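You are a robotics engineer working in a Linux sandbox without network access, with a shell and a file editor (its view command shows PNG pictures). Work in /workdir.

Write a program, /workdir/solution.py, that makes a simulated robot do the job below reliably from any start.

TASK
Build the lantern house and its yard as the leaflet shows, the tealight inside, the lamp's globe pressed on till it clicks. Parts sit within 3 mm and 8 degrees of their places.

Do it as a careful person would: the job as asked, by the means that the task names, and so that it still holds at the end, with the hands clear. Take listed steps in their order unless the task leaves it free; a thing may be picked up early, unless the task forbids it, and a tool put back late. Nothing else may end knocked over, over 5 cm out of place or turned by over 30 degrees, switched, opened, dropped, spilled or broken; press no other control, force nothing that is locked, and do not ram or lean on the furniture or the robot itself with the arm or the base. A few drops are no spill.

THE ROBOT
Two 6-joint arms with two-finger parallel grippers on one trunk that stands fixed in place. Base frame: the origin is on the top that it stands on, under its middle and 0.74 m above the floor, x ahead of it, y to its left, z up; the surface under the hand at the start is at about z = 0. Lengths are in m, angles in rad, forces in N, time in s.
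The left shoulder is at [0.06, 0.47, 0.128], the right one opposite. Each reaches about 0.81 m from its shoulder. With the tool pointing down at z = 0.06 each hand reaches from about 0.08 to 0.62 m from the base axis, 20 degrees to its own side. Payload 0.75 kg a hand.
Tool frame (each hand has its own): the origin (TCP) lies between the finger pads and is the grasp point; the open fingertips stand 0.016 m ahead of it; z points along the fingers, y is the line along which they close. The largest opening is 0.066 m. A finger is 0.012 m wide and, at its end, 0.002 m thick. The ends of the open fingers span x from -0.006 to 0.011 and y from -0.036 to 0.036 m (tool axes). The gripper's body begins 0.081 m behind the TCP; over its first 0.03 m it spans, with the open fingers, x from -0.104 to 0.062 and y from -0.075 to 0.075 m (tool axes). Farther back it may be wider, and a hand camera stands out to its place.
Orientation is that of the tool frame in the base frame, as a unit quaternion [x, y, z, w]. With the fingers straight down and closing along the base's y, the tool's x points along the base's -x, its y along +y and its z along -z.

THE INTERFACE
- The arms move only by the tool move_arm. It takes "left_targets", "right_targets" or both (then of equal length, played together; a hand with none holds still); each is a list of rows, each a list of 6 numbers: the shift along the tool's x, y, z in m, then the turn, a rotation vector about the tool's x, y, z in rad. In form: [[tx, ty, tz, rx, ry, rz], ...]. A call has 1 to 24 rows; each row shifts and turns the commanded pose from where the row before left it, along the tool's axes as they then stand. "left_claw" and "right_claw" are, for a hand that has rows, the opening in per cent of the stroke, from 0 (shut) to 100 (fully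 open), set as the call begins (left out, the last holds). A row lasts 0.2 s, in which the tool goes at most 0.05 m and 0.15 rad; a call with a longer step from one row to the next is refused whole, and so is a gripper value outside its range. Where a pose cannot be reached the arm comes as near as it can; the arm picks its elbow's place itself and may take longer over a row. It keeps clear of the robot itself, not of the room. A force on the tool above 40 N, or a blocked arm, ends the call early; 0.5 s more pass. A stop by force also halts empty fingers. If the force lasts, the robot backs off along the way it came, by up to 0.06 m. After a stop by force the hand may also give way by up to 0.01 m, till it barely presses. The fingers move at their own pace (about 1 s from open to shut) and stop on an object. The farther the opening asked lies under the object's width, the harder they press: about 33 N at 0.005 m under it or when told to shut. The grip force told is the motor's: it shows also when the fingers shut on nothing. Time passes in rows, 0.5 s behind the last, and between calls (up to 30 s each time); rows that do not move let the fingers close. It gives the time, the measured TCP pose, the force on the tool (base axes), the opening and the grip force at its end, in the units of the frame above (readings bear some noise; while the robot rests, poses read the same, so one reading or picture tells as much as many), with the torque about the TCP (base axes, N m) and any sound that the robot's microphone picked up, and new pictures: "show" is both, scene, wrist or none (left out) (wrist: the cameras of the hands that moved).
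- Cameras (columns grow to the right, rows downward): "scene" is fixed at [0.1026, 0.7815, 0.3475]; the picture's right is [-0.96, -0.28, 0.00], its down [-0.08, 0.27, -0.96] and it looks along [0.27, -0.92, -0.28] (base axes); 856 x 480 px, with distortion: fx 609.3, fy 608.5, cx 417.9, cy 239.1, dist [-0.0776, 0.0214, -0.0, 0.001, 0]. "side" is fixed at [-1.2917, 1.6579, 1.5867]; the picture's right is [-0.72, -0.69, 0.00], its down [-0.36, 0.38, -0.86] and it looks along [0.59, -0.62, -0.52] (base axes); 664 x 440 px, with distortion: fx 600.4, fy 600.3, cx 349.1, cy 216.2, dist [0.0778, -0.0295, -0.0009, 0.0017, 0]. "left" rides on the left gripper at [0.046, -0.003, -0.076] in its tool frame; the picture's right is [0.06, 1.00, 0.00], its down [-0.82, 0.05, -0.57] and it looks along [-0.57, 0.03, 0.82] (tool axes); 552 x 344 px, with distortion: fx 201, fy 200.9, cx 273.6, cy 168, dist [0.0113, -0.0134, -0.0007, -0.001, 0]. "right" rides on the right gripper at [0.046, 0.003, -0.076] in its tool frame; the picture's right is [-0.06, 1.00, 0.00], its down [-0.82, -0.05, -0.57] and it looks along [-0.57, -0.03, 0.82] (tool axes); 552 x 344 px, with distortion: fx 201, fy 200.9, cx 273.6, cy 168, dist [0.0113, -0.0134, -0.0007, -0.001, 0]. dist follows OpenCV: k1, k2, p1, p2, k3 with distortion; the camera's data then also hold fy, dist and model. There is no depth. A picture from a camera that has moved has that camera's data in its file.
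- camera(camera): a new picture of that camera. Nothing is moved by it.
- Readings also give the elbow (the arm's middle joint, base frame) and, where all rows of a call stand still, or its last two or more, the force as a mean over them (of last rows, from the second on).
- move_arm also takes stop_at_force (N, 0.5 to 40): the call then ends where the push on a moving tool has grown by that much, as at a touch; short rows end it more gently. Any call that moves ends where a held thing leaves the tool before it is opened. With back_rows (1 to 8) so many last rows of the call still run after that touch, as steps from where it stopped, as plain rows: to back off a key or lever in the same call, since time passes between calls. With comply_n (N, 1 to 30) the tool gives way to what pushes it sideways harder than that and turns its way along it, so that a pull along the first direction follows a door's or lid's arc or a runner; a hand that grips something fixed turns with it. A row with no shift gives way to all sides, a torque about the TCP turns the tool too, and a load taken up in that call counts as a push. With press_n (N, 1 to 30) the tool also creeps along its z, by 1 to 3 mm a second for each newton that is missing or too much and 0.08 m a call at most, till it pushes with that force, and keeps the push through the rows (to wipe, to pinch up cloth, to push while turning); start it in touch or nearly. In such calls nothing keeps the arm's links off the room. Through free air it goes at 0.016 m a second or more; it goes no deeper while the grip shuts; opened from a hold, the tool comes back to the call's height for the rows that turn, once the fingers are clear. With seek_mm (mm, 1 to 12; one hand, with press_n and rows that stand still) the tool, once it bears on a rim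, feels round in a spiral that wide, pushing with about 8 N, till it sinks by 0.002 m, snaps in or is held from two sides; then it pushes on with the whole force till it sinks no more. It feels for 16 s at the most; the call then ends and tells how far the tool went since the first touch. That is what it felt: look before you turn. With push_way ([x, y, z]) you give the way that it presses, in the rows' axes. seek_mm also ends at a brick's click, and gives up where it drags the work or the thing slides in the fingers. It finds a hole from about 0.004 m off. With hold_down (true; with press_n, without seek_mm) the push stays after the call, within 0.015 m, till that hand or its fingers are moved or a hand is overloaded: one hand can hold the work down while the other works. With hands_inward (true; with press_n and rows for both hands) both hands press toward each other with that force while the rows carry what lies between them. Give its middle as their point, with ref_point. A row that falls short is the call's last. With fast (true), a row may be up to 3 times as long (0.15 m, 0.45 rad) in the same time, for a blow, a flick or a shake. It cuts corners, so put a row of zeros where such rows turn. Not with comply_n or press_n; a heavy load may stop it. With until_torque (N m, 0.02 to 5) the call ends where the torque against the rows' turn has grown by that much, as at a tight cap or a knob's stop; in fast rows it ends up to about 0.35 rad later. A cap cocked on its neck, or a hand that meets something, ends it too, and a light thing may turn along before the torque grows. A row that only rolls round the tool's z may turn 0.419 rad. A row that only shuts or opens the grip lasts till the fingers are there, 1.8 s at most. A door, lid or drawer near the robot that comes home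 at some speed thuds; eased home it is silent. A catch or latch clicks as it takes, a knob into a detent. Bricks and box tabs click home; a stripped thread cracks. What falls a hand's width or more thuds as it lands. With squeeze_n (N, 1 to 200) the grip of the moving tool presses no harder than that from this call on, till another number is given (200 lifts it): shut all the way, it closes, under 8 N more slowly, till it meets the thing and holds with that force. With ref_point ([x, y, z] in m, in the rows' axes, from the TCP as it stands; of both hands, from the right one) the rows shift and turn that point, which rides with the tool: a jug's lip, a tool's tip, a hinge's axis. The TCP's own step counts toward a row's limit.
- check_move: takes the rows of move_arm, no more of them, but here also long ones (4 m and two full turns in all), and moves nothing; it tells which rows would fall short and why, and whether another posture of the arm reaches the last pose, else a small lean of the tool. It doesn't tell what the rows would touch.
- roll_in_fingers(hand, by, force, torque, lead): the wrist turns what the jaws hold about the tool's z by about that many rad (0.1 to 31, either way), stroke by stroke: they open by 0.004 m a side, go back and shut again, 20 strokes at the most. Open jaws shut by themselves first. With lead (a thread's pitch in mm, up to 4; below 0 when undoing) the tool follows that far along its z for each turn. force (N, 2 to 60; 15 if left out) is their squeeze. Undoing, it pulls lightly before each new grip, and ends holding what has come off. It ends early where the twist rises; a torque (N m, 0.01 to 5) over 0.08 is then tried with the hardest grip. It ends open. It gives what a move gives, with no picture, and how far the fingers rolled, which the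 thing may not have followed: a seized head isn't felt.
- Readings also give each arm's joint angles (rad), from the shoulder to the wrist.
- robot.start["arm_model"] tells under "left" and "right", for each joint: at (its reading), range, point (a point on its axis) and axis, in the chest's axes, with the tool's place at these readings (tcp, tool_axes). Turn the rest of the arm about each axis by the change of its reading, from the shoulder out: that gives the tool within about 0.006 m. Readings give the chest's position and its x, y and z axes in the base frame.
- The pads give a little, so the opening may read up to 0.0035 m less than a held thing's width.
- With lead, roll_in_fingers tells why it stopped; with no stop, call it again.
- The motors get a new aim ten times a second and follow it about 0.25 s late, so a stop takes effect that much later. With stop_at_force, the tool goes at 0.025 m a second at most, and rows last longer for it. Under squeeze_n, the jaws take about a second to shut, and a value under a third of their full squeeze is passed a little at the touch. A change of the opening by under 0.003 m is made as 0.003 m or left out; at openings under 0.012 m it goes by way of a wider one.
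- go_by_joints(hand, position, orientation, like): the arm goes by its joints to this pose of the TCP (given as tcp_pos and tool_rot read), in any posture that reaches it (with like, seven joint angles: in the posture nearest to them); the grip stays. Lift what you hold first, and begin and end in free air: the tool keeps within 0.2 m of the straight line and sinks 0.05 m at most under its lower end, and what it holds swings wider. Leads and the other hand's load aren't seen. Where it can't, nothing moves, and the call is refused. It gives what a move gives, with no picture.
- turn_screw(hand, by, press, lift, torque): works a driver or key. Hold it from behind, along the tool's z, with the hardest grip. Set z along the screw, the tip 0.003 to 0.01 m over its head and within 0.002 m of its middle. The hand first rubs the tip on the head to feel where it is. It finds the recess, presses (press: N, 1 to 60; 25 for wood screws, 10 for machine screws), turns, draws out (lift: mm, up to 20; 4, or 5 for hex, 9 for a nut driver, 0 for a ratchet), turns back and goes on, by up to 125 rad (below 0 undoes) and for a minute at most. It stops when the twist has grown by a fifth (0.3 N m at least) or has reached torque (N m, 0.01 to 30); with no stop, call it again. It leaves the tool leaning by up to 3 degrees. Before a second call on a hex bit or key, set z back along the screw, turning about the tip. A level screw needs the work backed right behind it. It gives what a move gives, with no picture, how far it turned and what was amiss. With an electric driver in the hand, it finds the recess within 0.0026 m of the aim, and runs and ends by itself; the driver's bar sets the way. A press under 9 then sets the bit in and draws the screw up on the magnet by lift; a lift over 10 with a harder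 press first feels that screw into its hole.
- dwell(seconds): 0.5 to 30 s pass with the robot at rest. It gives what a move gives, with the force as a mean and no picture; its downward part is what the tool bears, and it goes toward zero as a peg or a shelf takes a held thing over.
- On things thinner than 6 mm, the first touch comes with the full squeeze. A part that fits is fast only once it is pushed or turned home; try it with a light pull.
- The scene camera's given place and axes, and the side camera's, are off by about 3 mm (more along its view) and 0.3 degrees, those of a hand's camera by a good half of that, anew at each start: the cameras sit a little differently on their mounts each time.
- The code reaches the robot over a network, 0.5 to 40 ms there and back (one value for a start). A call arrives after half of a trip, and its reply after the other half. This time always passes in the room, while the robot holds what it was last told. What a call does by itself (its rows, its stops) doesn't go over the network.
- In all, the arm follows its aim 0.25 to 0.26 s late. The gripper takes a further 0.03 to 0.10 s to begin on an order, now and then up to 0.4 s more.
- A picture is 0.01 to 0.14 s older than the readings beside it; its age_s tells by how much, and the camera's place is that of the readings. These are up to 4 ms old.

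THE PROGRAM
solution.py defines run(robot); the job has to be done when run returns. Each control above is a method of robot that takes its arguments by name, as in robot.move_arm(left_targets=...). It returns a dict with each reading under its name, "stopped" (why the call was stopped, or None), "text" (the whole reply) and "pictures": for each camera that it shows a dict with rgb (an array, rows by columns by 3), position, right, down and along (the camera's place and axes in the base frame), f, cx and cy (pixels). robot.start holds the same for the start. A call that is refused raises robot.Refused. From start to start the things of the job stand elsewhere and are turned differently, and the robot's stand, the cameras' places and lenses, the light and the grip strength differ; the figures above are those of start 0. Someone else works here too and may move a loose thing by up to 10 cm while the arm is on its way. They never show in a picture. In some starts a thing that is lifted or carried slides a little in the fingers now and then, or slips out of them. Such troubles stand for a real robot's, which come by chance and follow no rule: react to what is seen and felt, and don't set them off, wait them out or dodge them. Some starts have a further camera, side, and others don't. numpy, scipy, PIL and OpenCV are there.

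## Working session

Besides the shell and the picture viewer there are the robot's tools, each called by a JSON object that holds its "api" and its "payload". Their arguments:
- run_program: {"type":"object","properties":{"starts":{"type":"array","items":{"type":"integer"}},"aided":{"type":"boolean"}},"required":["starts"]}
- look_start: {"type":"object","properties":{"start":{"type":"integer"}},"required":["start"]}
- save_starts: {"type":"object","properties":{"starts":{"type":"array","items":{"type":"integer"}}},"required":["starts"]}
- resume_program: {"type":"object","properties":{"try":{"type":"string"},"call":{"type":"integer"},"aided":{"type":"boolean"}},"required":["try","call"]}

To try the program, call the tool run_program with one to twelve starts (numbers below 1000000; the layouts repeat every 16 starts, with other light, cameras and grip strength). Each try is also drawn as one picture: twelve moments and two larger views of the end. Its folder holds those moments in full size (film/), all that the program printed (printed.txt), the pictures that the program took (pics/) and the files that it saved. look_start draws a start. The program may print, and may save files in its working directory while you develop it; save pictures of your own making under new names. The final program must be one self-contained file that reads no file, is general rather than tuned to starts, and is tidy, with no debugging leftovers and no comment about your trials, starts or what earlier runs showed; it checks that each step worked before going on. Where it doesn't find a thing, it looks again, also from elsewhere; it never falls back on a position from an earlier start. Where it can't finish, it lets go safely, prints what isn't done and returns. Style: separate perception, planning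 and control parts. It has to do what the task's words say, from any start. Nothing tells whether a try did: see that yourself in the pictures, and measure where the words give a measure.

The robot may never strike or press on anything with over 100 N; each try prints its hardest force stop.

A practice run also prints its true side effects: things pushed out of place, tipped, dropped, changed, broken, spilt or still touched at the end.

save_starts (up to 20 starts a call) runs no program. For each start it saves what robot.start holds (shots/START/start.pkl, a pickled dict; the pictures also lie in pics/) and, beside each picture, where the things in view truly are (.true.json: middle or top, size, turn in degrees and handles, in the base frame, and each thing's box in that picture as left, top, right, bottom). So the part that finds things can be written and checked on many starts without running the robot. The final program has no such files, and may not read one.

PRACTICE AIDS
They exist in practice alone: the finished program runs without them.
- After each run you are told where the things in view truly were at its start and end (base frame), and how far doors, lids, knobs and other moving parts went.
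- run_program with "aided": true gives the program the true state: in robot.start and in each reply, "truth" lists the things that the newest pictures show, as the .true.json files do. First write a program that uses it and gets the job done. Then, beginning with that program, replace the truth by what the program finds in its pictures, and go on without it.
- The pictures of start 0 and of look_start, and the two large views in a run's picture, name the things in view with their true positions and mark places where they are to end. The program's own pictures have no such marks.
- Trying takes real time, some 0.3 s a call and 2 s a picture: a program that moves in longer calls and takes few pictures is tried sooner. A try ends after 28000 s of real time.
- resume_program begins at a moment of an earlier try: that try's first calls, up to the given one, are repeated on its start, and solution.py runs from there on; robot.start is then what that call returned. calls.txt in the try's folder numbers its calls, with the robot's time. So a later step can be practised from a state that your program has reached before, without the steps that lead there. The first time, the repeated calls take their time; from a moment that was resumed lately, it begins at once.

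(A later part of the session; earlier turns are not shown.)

```bash
cd /workdir/dev; cat p5_world.py p6_finding.py
```

```text
from p4_kinematics import *
#--
# =====================================================================================
# Perception: what is known about the hands and the parts
# =====================================================================================

SIDES = ("left", "right")
EYE = np.eye(4)
PLATE_PLAY = spread_of((0.6, 0.6, 0.1), (0.04, 0.04, 0.25))


class Kind:
    """A kind of part: its shape, which stands on its origin, and the turns that leave it looking the same."""

    def __init__(self, solids, turns=2):
        self.shape, self.flat, self.round = Shape(solids, 1.0), turns == 2, turns > 2
        self.turns = np.array([turn(Z, 360 * k / turns) for k in range(turns)])
        self.box = np.array([self.shape.boxes[:, 0].min(0) + 0.1, self.shape.boxes[:, 1].max(0) - 0.1])
        self.middle, self.radius = self.box.mean(0), np.linalg.norm(self.box[1] - self.box[0]) / 2
        points = self.shape.points
        self.points = points[np.unique(np.round(points / 4), axis=0, return_index=True)[1]]
        corners = np.concatenate([solid.quads.reshape(-1, 3) for solid in solids])
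        corners = corners[np.unique(np.round(corners, 1), axis=0, return_index=True)[1]]
        self.rim = np.concatenate([corners[ConvexHull(corners).vertices], self.points[::1 + len(self.points) // 150]])
        self.top = 1e3 - min(self.shape.cast(np.array([x, 0, 1e3]), -Z[None] + 1e-9)[0][0] for x in (0, 4.2))
        self.skin = None

    def nearest(self, place, like):
        """Of the poses that look the same as this one, that which is nearest to another."""
        r = (inverse(place) @ like)[:3, :3]
        angle = np.degrees(np.arctan2(r[1, 0] - r[0, 1], r[0, 0] + r[1, 1]))
        step = 360 / len(self.turns)
        return place @ turn(Z, angle if self.round else step * np.round(angle / step))


ROUND = 24
TEALIGHT = Kind(tealight_solids(), ROUND)
DOOR_WALL = Kind(wall_solids(73, ()))
BACK_WALL = Kind(wall_solids(73, (-14, 14)))
SHORT_WALL = Kind(wall_solids(57, (0,)))
TABBED_FIR = Kind(tabbed_fir_solids())
POINTED_FIR = Kind(pointed_fir_solids())
FENCE = Kind(fence_solids())
LAMP = Kind(lamp_solids(), ROUND)
GLOBE = Kind(globe_solids(), ROUND)
ROOF = Kind(roof_solids(), 1)
CHIMNEY = Kind(chimney_solids(), ROUND)


class Part:
    """One part: where the leaflet wants it, on which other part it sits, and where it is, if that is known."""

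    def __init__(self, name, kind, wanted, place=None, seat=None, after=()):
        self.name, self.kind, self.wanted, self.place, self.seat = name, kind, wanted, place, seat
        self.after = [*after, seat] if seat else after
        self.hand, self.in_hand, self.width = None, None, None
        self.last_seen = None
        self.measured, self.placed = place is not None, False

    @property
    def pose(self):
        return self.hand.tool @ self.in_hand if self.hand else self.place

    @property
    def middle(self):
        return self.last_seen if self.pose is None else apply(self.pose, self.kind.middle)

    @property
    def goal(self):
        """Its place on the part that bears it, as that one really stands."""
        if not (self.seat and self.seat.placed):
            return self.wanted
        return self.seat.kind.nearest(self.seat.place, self.seat.wanted) @ inverse(self.seat.wanted) @ self.wanted

    def error(self):
        """How many millimetres it is beside and above its place in the leaflet, and how many degrees off."""
        off = to_vector(inverse(self.wanted) @ self.kind.nearest(self.pose, self.wanted))
        return np.array([np.hypot(*off[:2]), abs(off[2]), np.degrees(np.linalg.norm(off[3:]))])

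    def lose(self):
        self.last_seen = self.middle
        self.hand, self.place, self.measured, self.placed = None, None, False, False


def leaflet():
    """The parts in the order in which they go in, with their places in the kit's holders."""
    def at(x, y, z, yaw=90):
        return shift(x, y, z) @ turn(Z, yaw)

    sunk = PLATE_TOP - SLOT_DEPTH
    tealight = Part("tealight", TEALIGHT, at(HOUSE_X, 0, PLATE_TOP))
    walls = [Part(f"wall {i + 1}", kind, at(HOUSE_X + x, y, PLATE_TOP, yaw), at(-158 + 68 * i, 320, MAT_TOP), after=[tealight])
             for i, (kind, x, y, yaw) in enumerate(((DOOR_WALL, -32, 0, 90), (BACK_WALL, 32, 0, 90),
                                                    (SHORT_WALL, 0, -40, 0), (SHORT_WALL, 0, 40, 0)))]
    tabbed = [Part(f"tabbed fir half {i + 1}", TABBED_FIR, at(x, y, sunk - 1), at(-88 + 68 * i, -215, MAT_TOP))
              for i, (x, y) in enumerate(FIR_SLOTS)]
    pointed = [Part(f"pointed fir half {i + 1}", POINTED_FIR, at(x, y, PLATE_TOP, 0), at(-88 + 68 * i, -320, MAT_TOP), tabbed[i])
               for i, (x, y) in enumerate(FIR_SLOTS)]
    fences = [Part(f"fence {i + 1}", FENCE, at(x, y, sunk, yaw), at(-22 - 68 * i, 210, HOLDER_TOP - SLOT_DEPTH))
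              for i, (x, y, yaw) in enumerate(FENCE_SLOTS)]
    lamp = Part("lamp post", LAMP, at(*LAMP_HOLE, sunk), at(-168, -260, HOLDER_TOP - SLOT_DEPTH))
    globe = Part("globe", GLOBE, lamp.wanted @ shift(z=74.7 + GLOBE_FLAT), seat=lamp)
    roof = Part("roof", ROOF, at(HOUSE_X, 0, PLATE_TOP + WALL_HEIGHT - 7, -90), after=walls)
    chimney = Part("chimney", CHIMNEY, roof.wanted @ shift(34, 0, 53.2), seat=roof)
    return [tealight, *walls, *tabbed, *pointed, *fences, lamp, globe, roof, chimney]


def opposite(side):
    return SIDES[side == "left"]


def read_pose(reply, side):
    return pose(np.array(reply[side + "_tcp_pos"]) * 1000, Rotation.from_quat(reply[side + "_tool_rot"]).as_matrix())


def finger_scene(prefix, tool, opening):
    return {f"{prefix} {name} {side}": (shapes[side], tool @ shift(y=side * opening / 2))
            for name, shapes in (("finger", FINGERS), ("knuckle", KNUCKLES)) for side in (1, -1)}


def link_pose(start, end, across):
    along = unit(end - start)
    return pose(start, np.c_[np.cross(across, along), across, along])


class Hand:
    """What is known about one arm."""

    def __init__(self, start, side, base):
        self.side, self.chain = side, Chain(start, side)
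        self.read(start)
        picture = Picture(start["pictures"][side])
        told = inverse(picture.told) @ self.reading
        fit = Fit([(picture, finger_scene("own", told, self.opening), told)], ["own finger 1", "own finger -1"],
                  spread_of(2, 0.2), blind=("arm",)).search().refine()
        self.calibration = Calibration(self.chain, base, inverse(told @ fit.motion))
        self.seen_at, self.residue = self.q, EYE

    def read(self, reply):
        self.reading = read_pose(reply, self.side)
        self.q = self.chain.solve(self.reading)
        if np.isnan(self.q).any():
            self.q = np.array(reply[self.side + "_joint angles"])[READ_JOINTS] * self.chain.signs
        self.opening = reply[self.side + "_grip_width"] * 1000
        self.force = np.array(reply[self.side + "_wrist_force"], float)

    def holds(self, part):
        return self.opening > 0.5 * part.width

    def correction(self):
        """What the last picture showed beyond the calibration; it holds near that posture."""
        return from_vector(to_vector(self.residue) * np.exp(-np.sum((self.q - self.seen_at) ** 2) / 0.3))

    @property
    def tool(self):
        return self.calibration.tool(self.q) @ self.correction()

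    def solve(self, tool):
        return self.calibration.solve(tool @ inverse(self.correction()))

    def scene(self):
        _, points, axes = self.calibration.links(self.q)
        tool = self.tool
        return {**finger_scene(self.side, tool, self.opening), self.side + " hand": (HAND_BODY, tool),
                self.side + " base": (ARM_BASE, pose(points[1])),
                self.side + " upper arm": (LINK, link_pose(points[1], points[2], axes[1])),
                self.side + " forearm": (LINK, link_pose(points[2], points[4], axes[1]))}


class View:
    """A picture, and the pose of the kit's frame in its camera's."""

    def __init__(self, picture, frame, scene):
        self.picture, self.frame, self.others = picture, frame, scene

    def scene(self, **changes):
        return {name: (shape, self.frame @ place) for name, (shape, place) in {**self.others, **changes}.items()}

    @property
    def eye(self):
        return inverse(self.frame)[:3, 3]


class World:
    """The kit, the parts and the hands, in the kit's frame."""

    def __init__(self, start):
        self.parts = leaflet()
        self.hands, self.trunk = {}, None
        picture = Picture(start["pictures"]["scene"])
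        self.scene_frame = inverse(picture.told) @ shift(400)
        for tries, blurs, spread in ((6000, (6, 4, 2.5, 1.5), spread_of((60, 60, 3), (0.4, 0.4, 4))),
                                     (1500, (3, 1.5, 1), spread_of(6, 0.7))):
            view = View(picture, self.scene_frame, self.scene())
            fit = Fit([(picture, view.scene(), view.frame)], list(view.others), spread).search(tries, blurs).refine()
            self.scene_frame = view.frame @ fit.motion
        self.match = fit.match
        base = inverse(self.scene_frame) @ inverse(picture.told)
        self.trunk = shift(*base[:2, 3]) @ turn(Z, np.degrees(np.arctan2(base[1, 0], base[0, 0])))
        self.hands = {side: Hand(start, side, self.trunk) for side in SIDES}

    def read(self, reply):
        for hand in self.hands.values():
            hand.read(reply)

    def part(self, name):
        return next(part for part in self.parts if part.name == name)

    def scene(self):
        scene = {name: (shape, EYE) for name, shape in FIXTURES.items()}
        scene.update({part.name: (part.kind.shape, part.pose) for part in self.parts if part.pose is not None})
        for hand in self.hands.values():
            scene.update(hand.scene())
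        if self.hands:
            scene["trunk"] = (TRUNK, self.trunk)
        return scene

    def view(self, camera, data):
        """Takes in a picture. A hand's camera finds its own pose from the kit, which calibrates that arm."""
        picture = Picture(data)
        if camera not in self.hands:
            view = View(picture, self.scene_frame, self.scene())
            fit = Fit([(picture, view.scene(), view.frame)], list(FIXTURES), spread_of(1, 0.1)).refine((3, 2))
            view.frame = self.scene_frame = view.frame @ fit.motion
            return view
        hand = self.hands[camera]
        expected, spread = hand.calibration.expect(hand.q)
        view = View(picture, inverse(expected), self.scene())
        carried = [name for name in view.others if name.startswith(camera)]
        carried += [part.name for part in self.parts if part.hand is hand]
        blur = picture.f * np.sqrt(np.trace(spread[3:, 3:]) + np.trace(spread[:3, :3]) / 200 ** 2)
        fit = Fit([(picture, view.scene(), EYE)], list(FIXTURES), 4 * spread)
        if blur > 1.2:
            rough = Fit(fit.views, [name for name in view.others if name not in carried], 2 * spread)
            fit.motion = rough.search(*((4000, (6, 4, 2.5, 1.5, 1)) if blur > 6 else (600, (2.5, 1.5, 1)))).motion
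        fit.refine((5, 3, 2) if blur > 1.2 else (3, 2))
        hand.seen_at, hand.residue = hand.q, EYE
        view.match, view.count, view.moved = fit.match, fit.count, to_vector(fit.motion)  #dbg
        if fit.match > 0.45 and fit.count > 40:
            found = expected @ inverse(fit.motion)
            hand.calibration.learn(hand.q, found, fit.spread)
            # The plate has some play between its cleats, and it is the plate that the parts have to meet.
            play = Fit([(picture, fit.scene(fit.views[0]), inverse(found))], ["plate"], PLATE_PLAY).refine((2.5, 2))
            view.moved = np.r_[to_vector(play.motion)[:2], play.count, 0, 0, to_vector(play.motion)[5]]  #dbg
            found = inverse(play.motion) @ found
            hand.residue = inverse(hand.calibration.tool(hand.q)) @ found @ inverse(hand.calibration.mount)
        view.frame, view.others = inverse(hand.tool @ hand.calibration.mount), self.scene()
        return view


def fit_part(views, part, place, spread, pivot=None, search=False):
    """Fits a part's pose to some views. The spread is in the part's own axes, about the pivot."""
    centre = place @ pose(part.kind.middle if pivot is None else pivot)
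    seen = [(view.picture, view.scene(**{part.name: (part.kind.shape, place)}), view.frame @ centre) for view in views]
    near, wide, far = (Fit(seen, [part.name], spread, gap=2.0) for _ in range(3))
    fits = [wide.refine((4, 2.5, 2))]
    if search and wide.match < 0.85:
        fits += [near.refine((2, 2)), far.search().refine((3, 2))]
    fit = max(fits, key=Fit.support)
    fit.pose = centre @ fit.motion @ inverse(centre) @ place
    note('fit', part.name, 'm', fit.match, 'n', fit.count, vec(to_vector(fit.motion)), 'sd', vec(np.sqrt(np.diag(fit.spread))))  #dbg
    return fit
from p5_world import *
#--
# =====================================================================================
# Perception: finding a part that may lie anywhere, by its colours
# =====================================================================================

STRIDE = 3
BLIND = [MATERIAL[name] for name in ("unknown", "hand", "arm")]
SEARCH_AREA = np.array([(-470.0, -405.0), (125.0, 405.0)])
UPRIGHTS = np.array([turn(axis, angle)[:3, :3] for axis, angle in ((X, 0), (X, 180), (X, 90), (X, -90), (Y, 90), (Y, -90))])


def tones(rgb):
    """Brightness and two hues, in which a change of light is a shift."""
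    logs = np.log(np.asarray(rgb, np.float32) + 6)
    return np.stack([logs.mean(-1), logs[..., 0] - logs[..., 1], logs[..., 2] - logs[..., 1]], -1)


def likeness(seen, tone):
    hue = 0.035 + 0.1 * np.abs(tone[1:]) + 0.04 * max(0, 4.6 - tone[0])
    off = (seen - tone.astype(np.float32)) / np.r_[0.3, hue].astype(np.float32)
    off[..., 0] = np.maximum(off[..., 0], -0.6 * off[..., 0])
    return (1 + np.einsum("...i,...i", off, off) / 8) ** -4


def even_ways(count):
    """Directions spread evenly over the sphere."""
    height, around = (np.arange(count) + 0.5) * 2 / count - 1, np.arange(count) * 2.399963
    return np.c_[np.sqrt(1 - height[:, None] ** 2) * np.c_[np.cos(around), np.sin(around)], height]


class Skin:
    """Points all over a shape's surface, and the directions from which each is hidden."""

    def __init__(self, shape, count=260):
        quads, normals, materials = (np.concatenate([getattr(solid, name) for solid in shape.solids])
                                     for name in ("quads", "normals", "materials"))
        areas = np.linalg.norm(np.cross(quads[:, 2] - quads[:, 0], quads[:, 3] - quads[:, 1]), axis=1) / 2
        counts = np.ceil(areas / areas.sum() * count - 0.02).astype(int)
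        face = np.repeat(np.arange(len(quads)), counts)
        u, v = (np.arange(len(face))[:, None] * k % 1 for k in (0.754878, 0.569840))
        a, b, c, d = quads[face].transpose(1, 0, 2)
        self.points = (1 - v) * (a + u * (b - a)) + v * (d + u * (c - d))
        stretch = np.linalg.norm(np.cross((1 - v) * (b - a) + v * (c - d), (1 - u) * (d - a) + u * (c - b)), axis=1)
        self.areas = areas[face] * stretch / np.maximum(np.bincount(face, stretch)[face], 1e-9)
        self.normals, self.materials = normals[face], materials[face]
        self.ways = even_ways(100)
        self.shown = np.array([shape.cast(eye, (self.points - eye) / 1e3)[0] > 1e3 - 0.01 for eye in 1e3 * self.ways])
        self.shown |= (self.ways @ self.normals.T < 0.05) & self.shown.any(0)
        self.area = np.mean(self.shown * np.maximum(self.ways @ self.normals.T, 0) @ self.areas)
        self.centre = np.average(self.points, axis=0, weights=self.areas)
        shares = np.bincount(self.materials, self.areas * self.shown.mean(0))
        self.main = np.flatnonzero(shares > 0.2 * shares.sum())


class Evidence:
    """How much each pixel of a view speaks for a part's materials, against what else is known to be there."""

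    def __init__(self, view, part):
        self.view, self.kind, picture = view, part.kind, view.picture
        if part.kind.skin is None:
            part.kind.skin = Skin(part.kind.shape)
        skin = part.kind.skin
        grid = np.mgrid[1:picture.height:STRIDE, 1:picture.width:STRIDE][::-1].transpose(1, 2, 0)
        self.flat = picture.flat(grid).reshape(grid.shape)
        scene = {name: item for name, item in view.scene().items() if name != part.name}
        depth, material = (a.reshape(grid.shape[:2]) for a in cast(scene, self.flat.reshape(-1, 2))[:2])
        self.depth = np.minimum(depth, 5000).astype(np.float32)
        seen = tones(cv2.GaussianBlur(picture.rgb, (0, 0), 0.7))
        coarse, known = seen[1::STRIDE, 1::STRIDE], tones(PALETTE)
        basis = np.isin(material, [MATERIAL[name] for name in ("mat", "snow", "table")])
        if basis.any():
            seen -= np.median((coarse - known[material])[basis], axis=0)
        seen[(picture.rgb.max(2) > 246) & (picture.rgb.min(2) > 175)] = known[MATERIAL["snow"]]
        usual = 0
        for m in np.setdiff1d(material, BLIND):
            plenty = np.sum(material == m) > 1500
            tone = np.median(coarse[material == m], axis=0) if plenty else known[m]
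            usual = np.maximum(usual, self._spread(material == m) * likeness(seen, tone))
        clear = 1 - self._spread(np.isin(material, BLIND))
        alike = {m: likeness(seen, known[m]) for m in np.unique(skin.materials)}
        main = np.max([alike[m] for m in skin.main], axis=0)
        self.promise = clear * (main - usual)
        self.layers = np.zeros((len(PALETTE), picture.height, picture.width), np.float32)
        for m, like in alike.items():
            telling = np.maximum(np.log((0.06 + like) / (0.06 + np.maximum(main, usual))), 0)
            self.layers[m] = clear * (np.log((0.06 + like) / (0.02 + usual)) + 2.5 * telling)

    def _spread(self, mask):
        """A coarse mask, grown a little, at the picture's size."""
        grown = cv2.dilate(mask.astype(np.uint8), np.ones((3, 3), np.uint8))
        return grown.repeat(STRIDE, 0).repeat(STRIDE, 1)[:self.view.picture.height, :self.view.picture.width]

    def spots(self, count):
        """Where the view has most of the part's colours."""
        skin, picture = self.kind.skin, self.view.picture
        rays = np.dstack([self.flat, np.ones(self.depth.shape)]) @ self.view.frame[:3, :3]
        ground = self.view.eye + rays * self.depth[..., None]
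        allowed = ((ground[..., :2] > SEARCH_AREA[0]) & (ground[..., :2] < SEARCH_AREA[1])).all(2) & (ground[..., 2] < 160)
        if not allowed.any():
            return []
        size = 0.5 * np.sqrt(skin.area) * picture.f / np.median(self.depth[allowed])
        merit = cv2.GaussianBlur(np.maximum(self.promise, -0.1), (0, 0), 0.7 * size)[1::STRIDE, 1::STRIDE] * allowed
        out = []
        while len(out) < count and merit.max() > 0.08:
            at = np.unravel_index(merit.argmax(), merit.shape)
            out.append(ground[at] + unit(self.view.eye - ground[at]) * min(10, self.kind.radius / 3))
            merit[np.linalg.norm(ground - ground[at], axis=2) < 1.3 * self.kind.radius] = 0
        return out

    def scores(self, poses):
        """For each pose, the evidence that the part's outline covers, for each of its usual area."""
        skin, picture = self.kind.skin, self.view.picture
        places = self.view.frame @ poses
        ways = unit(np.linalg.inv(places)[:, :3, 3] - self.kind.middle)
        weights = skin.shown[(ways @ skin.ways.T).argmax(1)] * np.maximum(ways @ skin.normals.T, 0) * skin.areas
        rows, columns = np.nonzero(weights)
        points = placed_points(places, skin.points)[rows, columns]
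        flat = np.clip(points[:, :2] / np.maximum(points[:, 2:], 1), -picture.extent, picture.extent)
        u, v = (picture.pixels(flat) + 0.5).astype(int).T
        inside = (u >= 0) & (u < picture.width - 2) & (v >= 0) & (v < picture.height - 2)
        u, v = u * inside, v * inside
        inside &= points[:, 2] < self.depth[v // STRIDE, u // STRIDE] + 10
        values = self.layers[skin.materials[columns], v, u] * inside * weights[rows, columns]
        return np.bincount(rows, values, len(poses)) / skin.area


def merits(evidences, poses):
    """How well these poses explain the views; lying low and standing upright count in a pose's favour."""
    heights = placed_points(poses, evidences[0].kind.skin.centre[None])[:, 0, 2]
    scores = np.mean([evidence.scores(poses) for evidence in evidences], axis=0)
    return scores - 0.015 * (heights - MAT_TOP) + 0.1 * np.maximum(poses[:, 2, 2], 0) ** 20


def search_pose(evidences, spot, room, rng, count=1600):
    """The pose in which a part that rests near a spot best explains the views."""
    kind = evidences[0].kind

    def rested(rotations, middles):
        poses = np.tile(EYE, (len(middles), 1, 1))
        poses[:, :3, :3], poses[:, :3, 3] = rotations, middles - rotations @ kind.middle
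        points = placed_points(poses, kind.rim)
        poses[:, 2, 3] += (room.heights_at(points) - points[..., 2]).max(1)
        return poses, merits(evidences, poses)

    rotations = about(2, rng.uniform(0, 2 * np.pi, count)) @ UPRIGHTS[rng.integers(6, size=count)]
    rotations[::3] = Rotation.from_quat(rng.normal(size=(count, 4))).as_matrix()[::3]
    poses, values = rested(rotations, spot + rng.normal(size=(count, 3)) * 0.3 * kind.radius)
    lying = (poses[:, 2, :3] @ UPRIGHTS[:, 2].T).argmax(1)
    poses = poses[np.concatenate([np.argsort(-values + 100 * (lying != k))[:4] for k in range(6)])]
    for stage, scale in enumerate(np.geomspace(0.45, 0.03, 14)):
        shape = (len(poses), 24, 1)
        sizes = scale * rng.random(shape) * (np.arange(24) > 0)[:, None]
        twists = rng.normal(size=(*shape[:2], 3)) * sizes * np.where(rng.random(shape) < 0.5, Z, 1.5)
        twists[:, -2:, 2] += np.pi
        twists[:, 1:7] = rng.normal(size=(len(poses), 6, 3)) * 1.5
        rotations = Rotation.from_rotvec(twists.reshape(-1, 3)).as_matrix() @ poses[:, :3, :3].repeat(24, 0)
        middles = placed_points(poses, kind.middle[None]) + rng.normal(size=twists.shape) * sizes * kind.radius / 2
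        poses, values = rested(rotations, middles.reshape(-1, 3))
        best = values.reshape(-1, 24).argmax(1) + 24 * np.arange(shape[0])
        poses = poses[best[np.argsort(-values[best])][:max(6, 24 - 2 * stage)]]
    return poses[0]


def globe_by_hole(evidences, centre):
    """The globe's pose with its hole where the views show one, or None."""
    ways, darkness = even_ways(1500), np.zeros(1500)
    for evidence in evidences:
        points = apply(evidence.view.frame, centre + GLOBE_FLAT * ways)
        layer = cv2.GaussianBlur(evidence.layers[MATERIAL["socket"]], (0, 0), 0.8)
        seen = evidence.view.picture.sample(layer, points[:, :2] / points[:, 2:])[:, 0]
        darkness += (ways @ unit(evidence.view.eye - centre) > 0.3) * np.maximum(seen - 4, 0)
    if darkness.max() < 1.5:
        return None
    return pose(centre, Rotation.align_vectors([darkness @ ways], [-Z])[0].as_matrix())


def resting_spread(place, slide, spin, lift, tilt):
    """The spread, in a part's own axes, of a part that may have slid and spun on what it rests on."""
    axes = adjoint(pose(rotation=place[:3, :3].T))
    return axes @ spread_of((slide, slide, lift), (tilt, tilt, spin)) @ axes.T


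def levelled(kind, place, room):
    """The pose set level on the even surface that bears it, if it is nearly so, or None."""
    axis = np.abs(place[2, :3]).argmax()
    up, middle = place[:3, axis] * np.sign(place[2, axis]), pose(apply(place, kind.middle))
    if angle_between(up, Z) > 8 or axis != (1 if kind.flat else 2):
        return None
    level = middle @ pose(rotation=Rotation.align_vectors([Z], [up])[0].as_matrix()) @ inverse(middle) @ place
    points = apply(level, kind.rim)
    foot = points[points[:, 2] < points[:, 2].min() + 0.5]
    heights = room.heights_at(foot)
    drop = foot[:, 2].min() - heights.max()
    return shift(z=-drop) @ level if abs(drop) < 2.5 and np.mean(heights > heights.max() - 0.5) > 0.7 else None


def fit_resting(views, part, place, room, spread, search=False):
    """Fits a part that rests in the room, held level where it stands on an even surface."""
    fit = fit_part(views, part, place, resting_spread(place, *spread), search=search)
    level = None if part.kind is GLOBE else levelled(part.kind, fit.pose, room)
    if level is None:
        return fit
    even = fit_part(views, part, level, resting_spread(level, 1, 2, 0.2, 0.2))
    return even if even.match > 0.85 * fit.match else fit


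def find_part(views, part, room, rng, spots=None):
    """The best fit of a part that rests somewhere in the last of these views, or None."""
    evidences = [Evidence(view, part) for view in views]
    fits = []
    for spot in evidences[-1].spots(3) if spots is None else spots:
        first = search_pose(evidences, spot, room, rng)
        by_hole = globe_by_hole(evidences, first[:3, 3]) if part.kind is GLOBE else None
        places = [first if by_hole is None else by_hole]
        places += [first @ turn(Z, 180)] if part.kind is ROOF else []
        for place in places:
            fit = fit_resting(views, part, place, room, (2, 5, 0.7, 4))
            fit.merit = merits(evidences, fit.pose[None])[0] * (0.3 + fit.match)
            fits += [fit] if fit.match > 0.45 and fit.merit > 0.3 and fit.count > 10 else []
        if fits and fits[-1].match > 0.8 and fits[-1].merit > 2:
            break
    return max(fits, key=lambda fit: fit.merit, default=None)
```

```bash
cd /workdir/dev; cat p7_planning.py
```

```text
from p6_finding import *
#--
# =====================================================================================
# Planning: free room, routes and viewpoints
# =====================================================================================

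CELL = 2.0
MAP_ORIGIN, MAP_SIZE = np.array([-560.0, -660.0]), (420, 660)
MARGINS = (26.0, 18.0, 12.0, 8.0, 5.0, 3.0, 1.0, 0.0)
ELBOW_REACH_Y = 525.0


class Trouble(Exception):
    """A step that did not work out."""


def heights_of(shape, place):
    """The cells of the map that a shape covers, and its height over each."""
    corners = apply(place, np.concatenate([solid.quads.reshape(-1, 3) for solid in shape.solids]))
    low, high = (np.clip((edge[:2] - MAP_ORIGIN) / CELL + pad, 0, MAP_SIZE).astype(int)
                 for edge, pad in ((corners.min(0), 0), (corners.max(0), 2)))
    cells = np.s_[low[0]:high[0], low[1]:high[1]]
    grid = np.mgrid[cells].transpose(1, 2, 0) * CELL + MAP_ORIGIN
    above = np.array([*corners.mean(0)[:2], 1e5])
    rays = (np.c_[grid.reshape(-1, 2), np.zeros(grid[..., 0].size)] - above) / above[2]
    depth = shape.cast(apply(inverse(place), above), rays @ place[:3, :3])[0]
    return cells, np.maximum(above[2] - depth, 0).reshape(grid.shape[:2])


def surface_points(corners, spacing):
    """Points on the surface of a solid given by the four corners of each of its two ends."""
    a = np.array(corners, float)[:, (0, 1, 3, 2)].reshape(2, 2, 2, 3)
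    steps = [np.linspace(0, 1, 2 + int(np.linalg.norm(np.diff(a, axis=k), axis=-1).mean() / spacing)) for k in range(3)]
    grid = np.stack(np.meshgrid(*steps), -1).reshape(-1, 3)
    u, v, w = (np.c_[1 - t, t] for t in grid[((grid == 0) | (grid == 1)).any(1)].T)
    return np.einsum("ni,nj,nk,ijkx->nx", u, v, w, a)


def block_points(x, y, length, width, low, high, spacing):
    return surface_points([[(*p, z) for p in rectangle(x, y, length, width)] for z in (low, high)], spacing)


FINGER_POINTS = np.concatenate([surface_points([finger_section(FINGERTIP), finger_section(-8)], 4),
                                surface_points([finger_section(-8), finger_section(-43)], 7),
                                block_points(0, 16.5, 52, 23, -73, -43, 11)])
BODY_POINTS = np.concatenate([block_points(*size, 16) for size in HAND_BLOCKS])
FINGER_BALLS = np.array([(3, 1, 11, 7), (2, 3, 1, 10), (1, 7, -13, 15), (0, 12, -32, 23), (0, 16, -57, 29)], float)
BODY_BALLS = np.array([(0, -55, -85, 31), (0, -19, -85, 33), (0, 19, -85, 33), (0, 55, -85, 31), (46, 0, -91, 24),
                       (-82, 0, -109, 36), (-40, 0, -114, 26), (0, 0, -122, 38), (0, 0, -162, 38)], float)


def finger_points(opening):
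    finger = FINGER_POINTS + (0, opening / 2, 0)
    return np.concatenate([finger, finger * (1, -1, 1)])


def hand_balls(opening):
    finger = FINGER_BALLS + (0, opening / 2, 0, 0)
    return np.concatenate([finger, finger * (1, -1, 1, 1), BODY_BALLS])


def gap_between(a, b):
    """The least gap between two sets of balls, (..., n, 4) and (..., m, 4)."""
    apart = a[..., :, None, :3] - b[..., None, :, :3]
    return (np.sqrt(np.einsum("...i,...i", apart, apart)) - a[..., :, None, 3] - b[..., None, :, 3]).min((-2, -1))


def chunks(items, size):
    return [items[first:first + size] for first in range(0, len(items), size)]


def with_radius(points, radius):
    return np.concatenate([points, np.broadcast_to(radius, points.shape[:-1])[..., None]], -1)


class Room:
    """The heights of all that stands on the table, grown by several margins and at least up to a floor."""

    def __init__(self, heights, floor):
        self.heights, heights = heights, np.maximum(heights, floor)
        self.grown = [cv2.dilate(heights, np.ones((2 * int(np.ceil(m / CELL)) + 1,) * 2, np.uint8)).ravel() + m
                      for m in MARGINS]

    @staticmethod
    def cells(points):
        i, j = (np.clip((points[..., k] - MAP_ORIGIN[k]) / CELL + 0.5, 0, MAP_SIZE[k] - 1).astype(np.int32) for k in (0, 1))
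        return i * MAP_SIZE[1] + j

    def heights_at(self, points):
        return self.heights.ravel()[self.cells(points)]

    def clearance(self, points):
        """The widest margin that all points of each set, (sets, n, 3), keep."""
        cells, z = self.cells(points).ravel(), points[..., 2].ravel()
        out, within = np.full(len(points), MARGINS[0]), np.arange(len(z))
        for grown, less in zip(self.grown, (*MARGINS[1:], -1)):
            within = within[z[within] < grown[cells[within]]]
            out[within // points.shape[1]] = less
        return out


class Mover:
    """One arm as the planner sees it: its opening and load, and the room and the other arm to keep clear of."""

    def __init__(self, hand, room, opening, load=None, other=None):
        self.hand, self.room, self.other = hand, room, other
        self.points, self.balls = np.concatenate([finger_points(opening), BODY_POINTS]), hand_balls(opening)
        if load is not None:
            kind, in_hand = load
            self.points = np.concatenate([self.points, apply(in_hand, kind.points)])
            self.balls = np.concatenate([[(*apply(in_hand, kind.middle), kind.radius)], self.balls])

    def bodies(self, q):
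        """The tool's poses, and balls that cover the hand and the arm."""
        tool, joints, _ = self.hand.calibration.links(q)
        share = np.linspace(0, 1, 7)[:, None]
        shoulder, elbow, wrist = (joints[..., k, None, :] for k in (1, 2, 4))
        links = np.concatenate([with_radius(shoulder + share * (elbow - shoulder), np.r_[75, [48] * 6]),
                                with_radius(elbow + share[1:] * (wrist - elbow), 36)], -2)
        return tool, with_radius(placed_points(tool, self.balls[:, :3]), self.balls[:, 3]), links

    def ease(self, q):
        """How far, in radians, each posture is from the joints' ends and the arm's singular postures."""
        chain = self.hand.chain
        room = np.minimum(q - chain.limits[:, 0], chain.limits[:, 1] - q).min(-1) - 0.08
        room = np.minimum(room, np.minimum(q[..., 2] - chain.straight - 0.3, q[..., 4] - 0.25))
        elbow = self.hand.calibration.links(np.nan_to_num(q))[1][..., 2, :]
        room = np.minimum(room, np.minimum((ELBOW_REACH_Y - np.abs(elbow[..., 1])) / 100, q[..., 1] + 0.55))
        return np.nan_to_num(room, nan=-1.0)

    def clearance(self, q):
        """The least gap to anything, for an array of postures."""
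        q = np.nan_to_num(q)
        tool, hand, links = self.bodies(q)
        gap = self.room.clearance(placed_points(tool, self.points))
        gap = np.minimum(gap, self.room.clearance(links[:, 8:, :3] - (0, 0, 36)))
        gap = np.minimum(gap, gap_between(hand[:, :-2], links[:, :-2]) + 10)
        return gap if self.other is None else np.minimum(gap, self.apart(q))

    def apart(self, q):
        """The gap to the other arm, less a margin."""
        return gap_between(np.concatenate(self.bodies(q)[1:], -2), self.other) - 10

    def in_sight(self, eyes, target, free=12.0):
        """From which of these places a point is hidden neither by the room nor by the other arm."""
        line = target + np.linspace(0, 1, 80)[:, None] ** 1.5 * (eyes[:, None] - target)
        hidden = line[..., 2] < self.room.heights_at(line)
        if self.other is not None:
            balls = self.other[np.linalg.norm(self.other[:, :3] - target, axis=1) > self.other[:, 3]]
            hidden |= (np.linalg.norm(line[:, :, None] - balls[:, :3], axis=3) < 0.8 * balls[:, 3]).any(2)
        return ~(hidden & (np.linalg.norm(line - target, axis=2) > free)).any(1)

    def travel(self, a, b):
        """About how many millimetres the hand goes between postures."""
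        return np.linalg.norm((b - a) * (450, 450, 350, 170, 200, 110), axis=-1)

    def backed_off(self, tool, way, least=15):
        """The tool's pose as far back along a way as it takes to be clear, and can be reached."""
        tools = np.array([pose(-back * way) @ tool for back in range(least, least + 100, 5)])
        q = self.hand.solve(tools)
        reached = np.logical_and.accumulate((self.ease(q) > 0) | (np.arange(len(q)) == 0))
        return tools[np.minimum(self.clearance(q[reached]), 12).argmax()]

    def route(self, start, goal, rng):
        """Postures that lead from one to the other, in straight lines of the joints, or None."""
        ends = np.array([start, goal])
        end_gaps, end_ease = self.clearance(ends), min(0, self.ease(ends).min())
        known = {}

        def free(i, j):
            if (i, j) not in known:
                line = np.linspace(nodes[i], nodes[j], 2 + int(self.travel(nodes[i], nodes[j]) / 14))
                away = np.maximum(self.travel(line[:, None], ends) - 15 - 5 * np.clip(end_gaps, 3, 12), 0)
                needed = np.minimum((end_gaps - 0.1 + 0.12 * away).min(1), 17.9)
                known[i, j] = self.ease(line).min() >= end_ease - 0.05 and (self.clearance(line) >= needed).all()
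            return known[i, j]

        nodes = ends
        if free(0, 1):
            return [goal]
        between = start + rng.choice([0, 0.5, 1], (600, 1)) * (goal - start)
        tools = self.hand.calibration.tool(between + rng.normal(size=(600, 6)) * rng.uniform(0, 0.3, (600, 1)))
        tools[:, :3, 3] += rng.normal(size=(600, 3)) * (25, 25, 0) + rng.uniform(20, 150, (600, 1)) * Z
        tools[:, :3, 3] += rng.uniform(0, 0.3, (600, 1)) * (self.bodies(start)[2][0, :3] - tools[:, :3, 3]) * (1, 1, 0)
        lifted = [end - (0, angle, 0, 0, 0, 0) for end in ends for angle in (0.06, 0.1, 0.15, 0.22, 0.3)]
        vias = np.concatenate([lifted, self.hand.calibration.solve(tools)])
        vias = vias[self.ease(vias) > 0]
        nodes = np.concatenate([ends, vias[self.clearance(vias) >= 18][:120]])
        out, home = self.travel(start, nodes), self.travel(nodes, goal)
        lengths = (out[:, None] + self.travel(nodes[:, None], nodes) + home + 60 * (1 - np.eye(len(nodes))))[2:, 2:]
        for k in np.argsort(lengths, axis=None)[:4000]:
            i, j = np.add(np.unravel_index(k, lengths.shape), 2)
            if free(0, i) and free(j, 1) and (i == j or free(i, j)):
                return [*nodes[[i] if i == j else [i, j]], goal]
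            if len(known) > 500:
                break
        return None


class Planner:
    def __init__(self, world):
        self.world, self.rng = world, np.random.default_rng(0)
        x, y = np.mgrid[:MAP_SIZE[0], :MAP_SIZE[1]] * CELL + MAP_ORIGIN[:, None, None]
        easel = np.where((x > 124) & (np.abs(y) < 430), np.minimum(6 + 1.7 * (x - 124), 340), 0)
        cloths = np.where((np.abs(y) > 408) & (x > -170), 70, 0)
        self.ground = np.maximum(easel, cloths).astype(np.float32)
        bases = [(ARM_BASE, world.trunk @ pose(hand.chain.shoulder)) for hand in world.hands.values()]
        for shape, place in [(shape, EYE) for shape in FIXTURES.values()] + bases + [(TRUNK, world.trunk)]:
            cells, heights = heights_of(shape, place)
            self.ground[cells] = np.maximum(self.ground[cells], heights)
        self.covers, self.rooms = {}, {}

    def room(self, without=()):
        """The room as it stands, but for what is held and the given parts."""
        parts = [part for part in self.world.parts if part.place is not None and not part.hand and part not in without]
        floor = 80 if any(part.kind is ROOF and part.pose is None for part in self.world.parts) else 0
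        keys = (*((part.name, part.place.round(1).tobytes()) for part in parts), floor)
        if keys not in self.rooms:
            heights = self.ground.copy()
            for part, key in zip(parts, keys):
                if key not in self.covers:
                    self.covers[key] = heights_of(part.kind.shape, part.place)
                cells, cover = self.covers[key]
                heights[cells] = np.maximum(heights[cells], cover)
            self.rooms = {**dict(list(self.rooms.items())[-3:]), keys: Room(heights, floor)}
        return self.rooms[keys]

    def mover(self, side, opening=None, without=(), alone=False):
        """An arm with what it holds now."""
        hand = self.world.hands[side]
        load = next(((part.kind, part.in_hand) for part in self.world.parts if part.hand is hand), None)
        mover = Mover(hand, self.room(without), hand.opening if opening is None else opening, load)
        if not alone:
            other = self.mover(opposite(side), without=without, alone=True)
            mover.other = np.concatenate(other.bodies(other.hand.q)[1:])
        return mover

    def viewpoints(self, mover, targets, cost, nearest=110.0, count=12000):
        """Postures, best first, from which a hand's camera sees some points beyond its fingers.

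        cost(ways, distances) rates the directions from the points to the camera.
        """
        rng, calibration, targets = self.rng, mover.hand.calibration, np.reshape(targets, (-1, 3))
        ways = unit(rng.normal(size=(count, 3)))
        ways[:, 2] = np.abs(ways[:, 2])
        distance = nearest + 300 * rng.random(count) ** 2
        spot = unit(np.c_[rng.uniform(-0.4, 0.4, count), rng.uniform(-0.52, -0.33, count), np.ones(count)])
        across = unit(np.cross(ways, rng.normal(size=(count, 3))))
        right = unit(np.cross(Y, spot))
        cameras = np.tile(EYE, (count, 1, 1))
        cameras[:, :3, :3] = (np.stack([across, np.cross(-ways, across), -ways], 2)
                              @ np.stack([right, np.cross(spot, right), spot], 1))
        cameras[:, :3, 3] = targets.mean(0) + ways * distance[:, None]
        q = calibration.solve(cameras @ inverse(calibration.mount))
        index = np.flatnonzero(mover.ease(q) > 0.05)
        index = index[np.argsort(cost(ways[index], distance[index]) + mover.travel(mover.hand.q, q[index]) / 800)]
        for chunk in chunks(index, 150):
            for target in targets:
                chunk = chunk[mover.in_sight(cameras[chunk, :3, 3], target)]
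            if len(chunk):
                yield from q[chunk[mover.clearance(q[chunk]) >= 18]]
```

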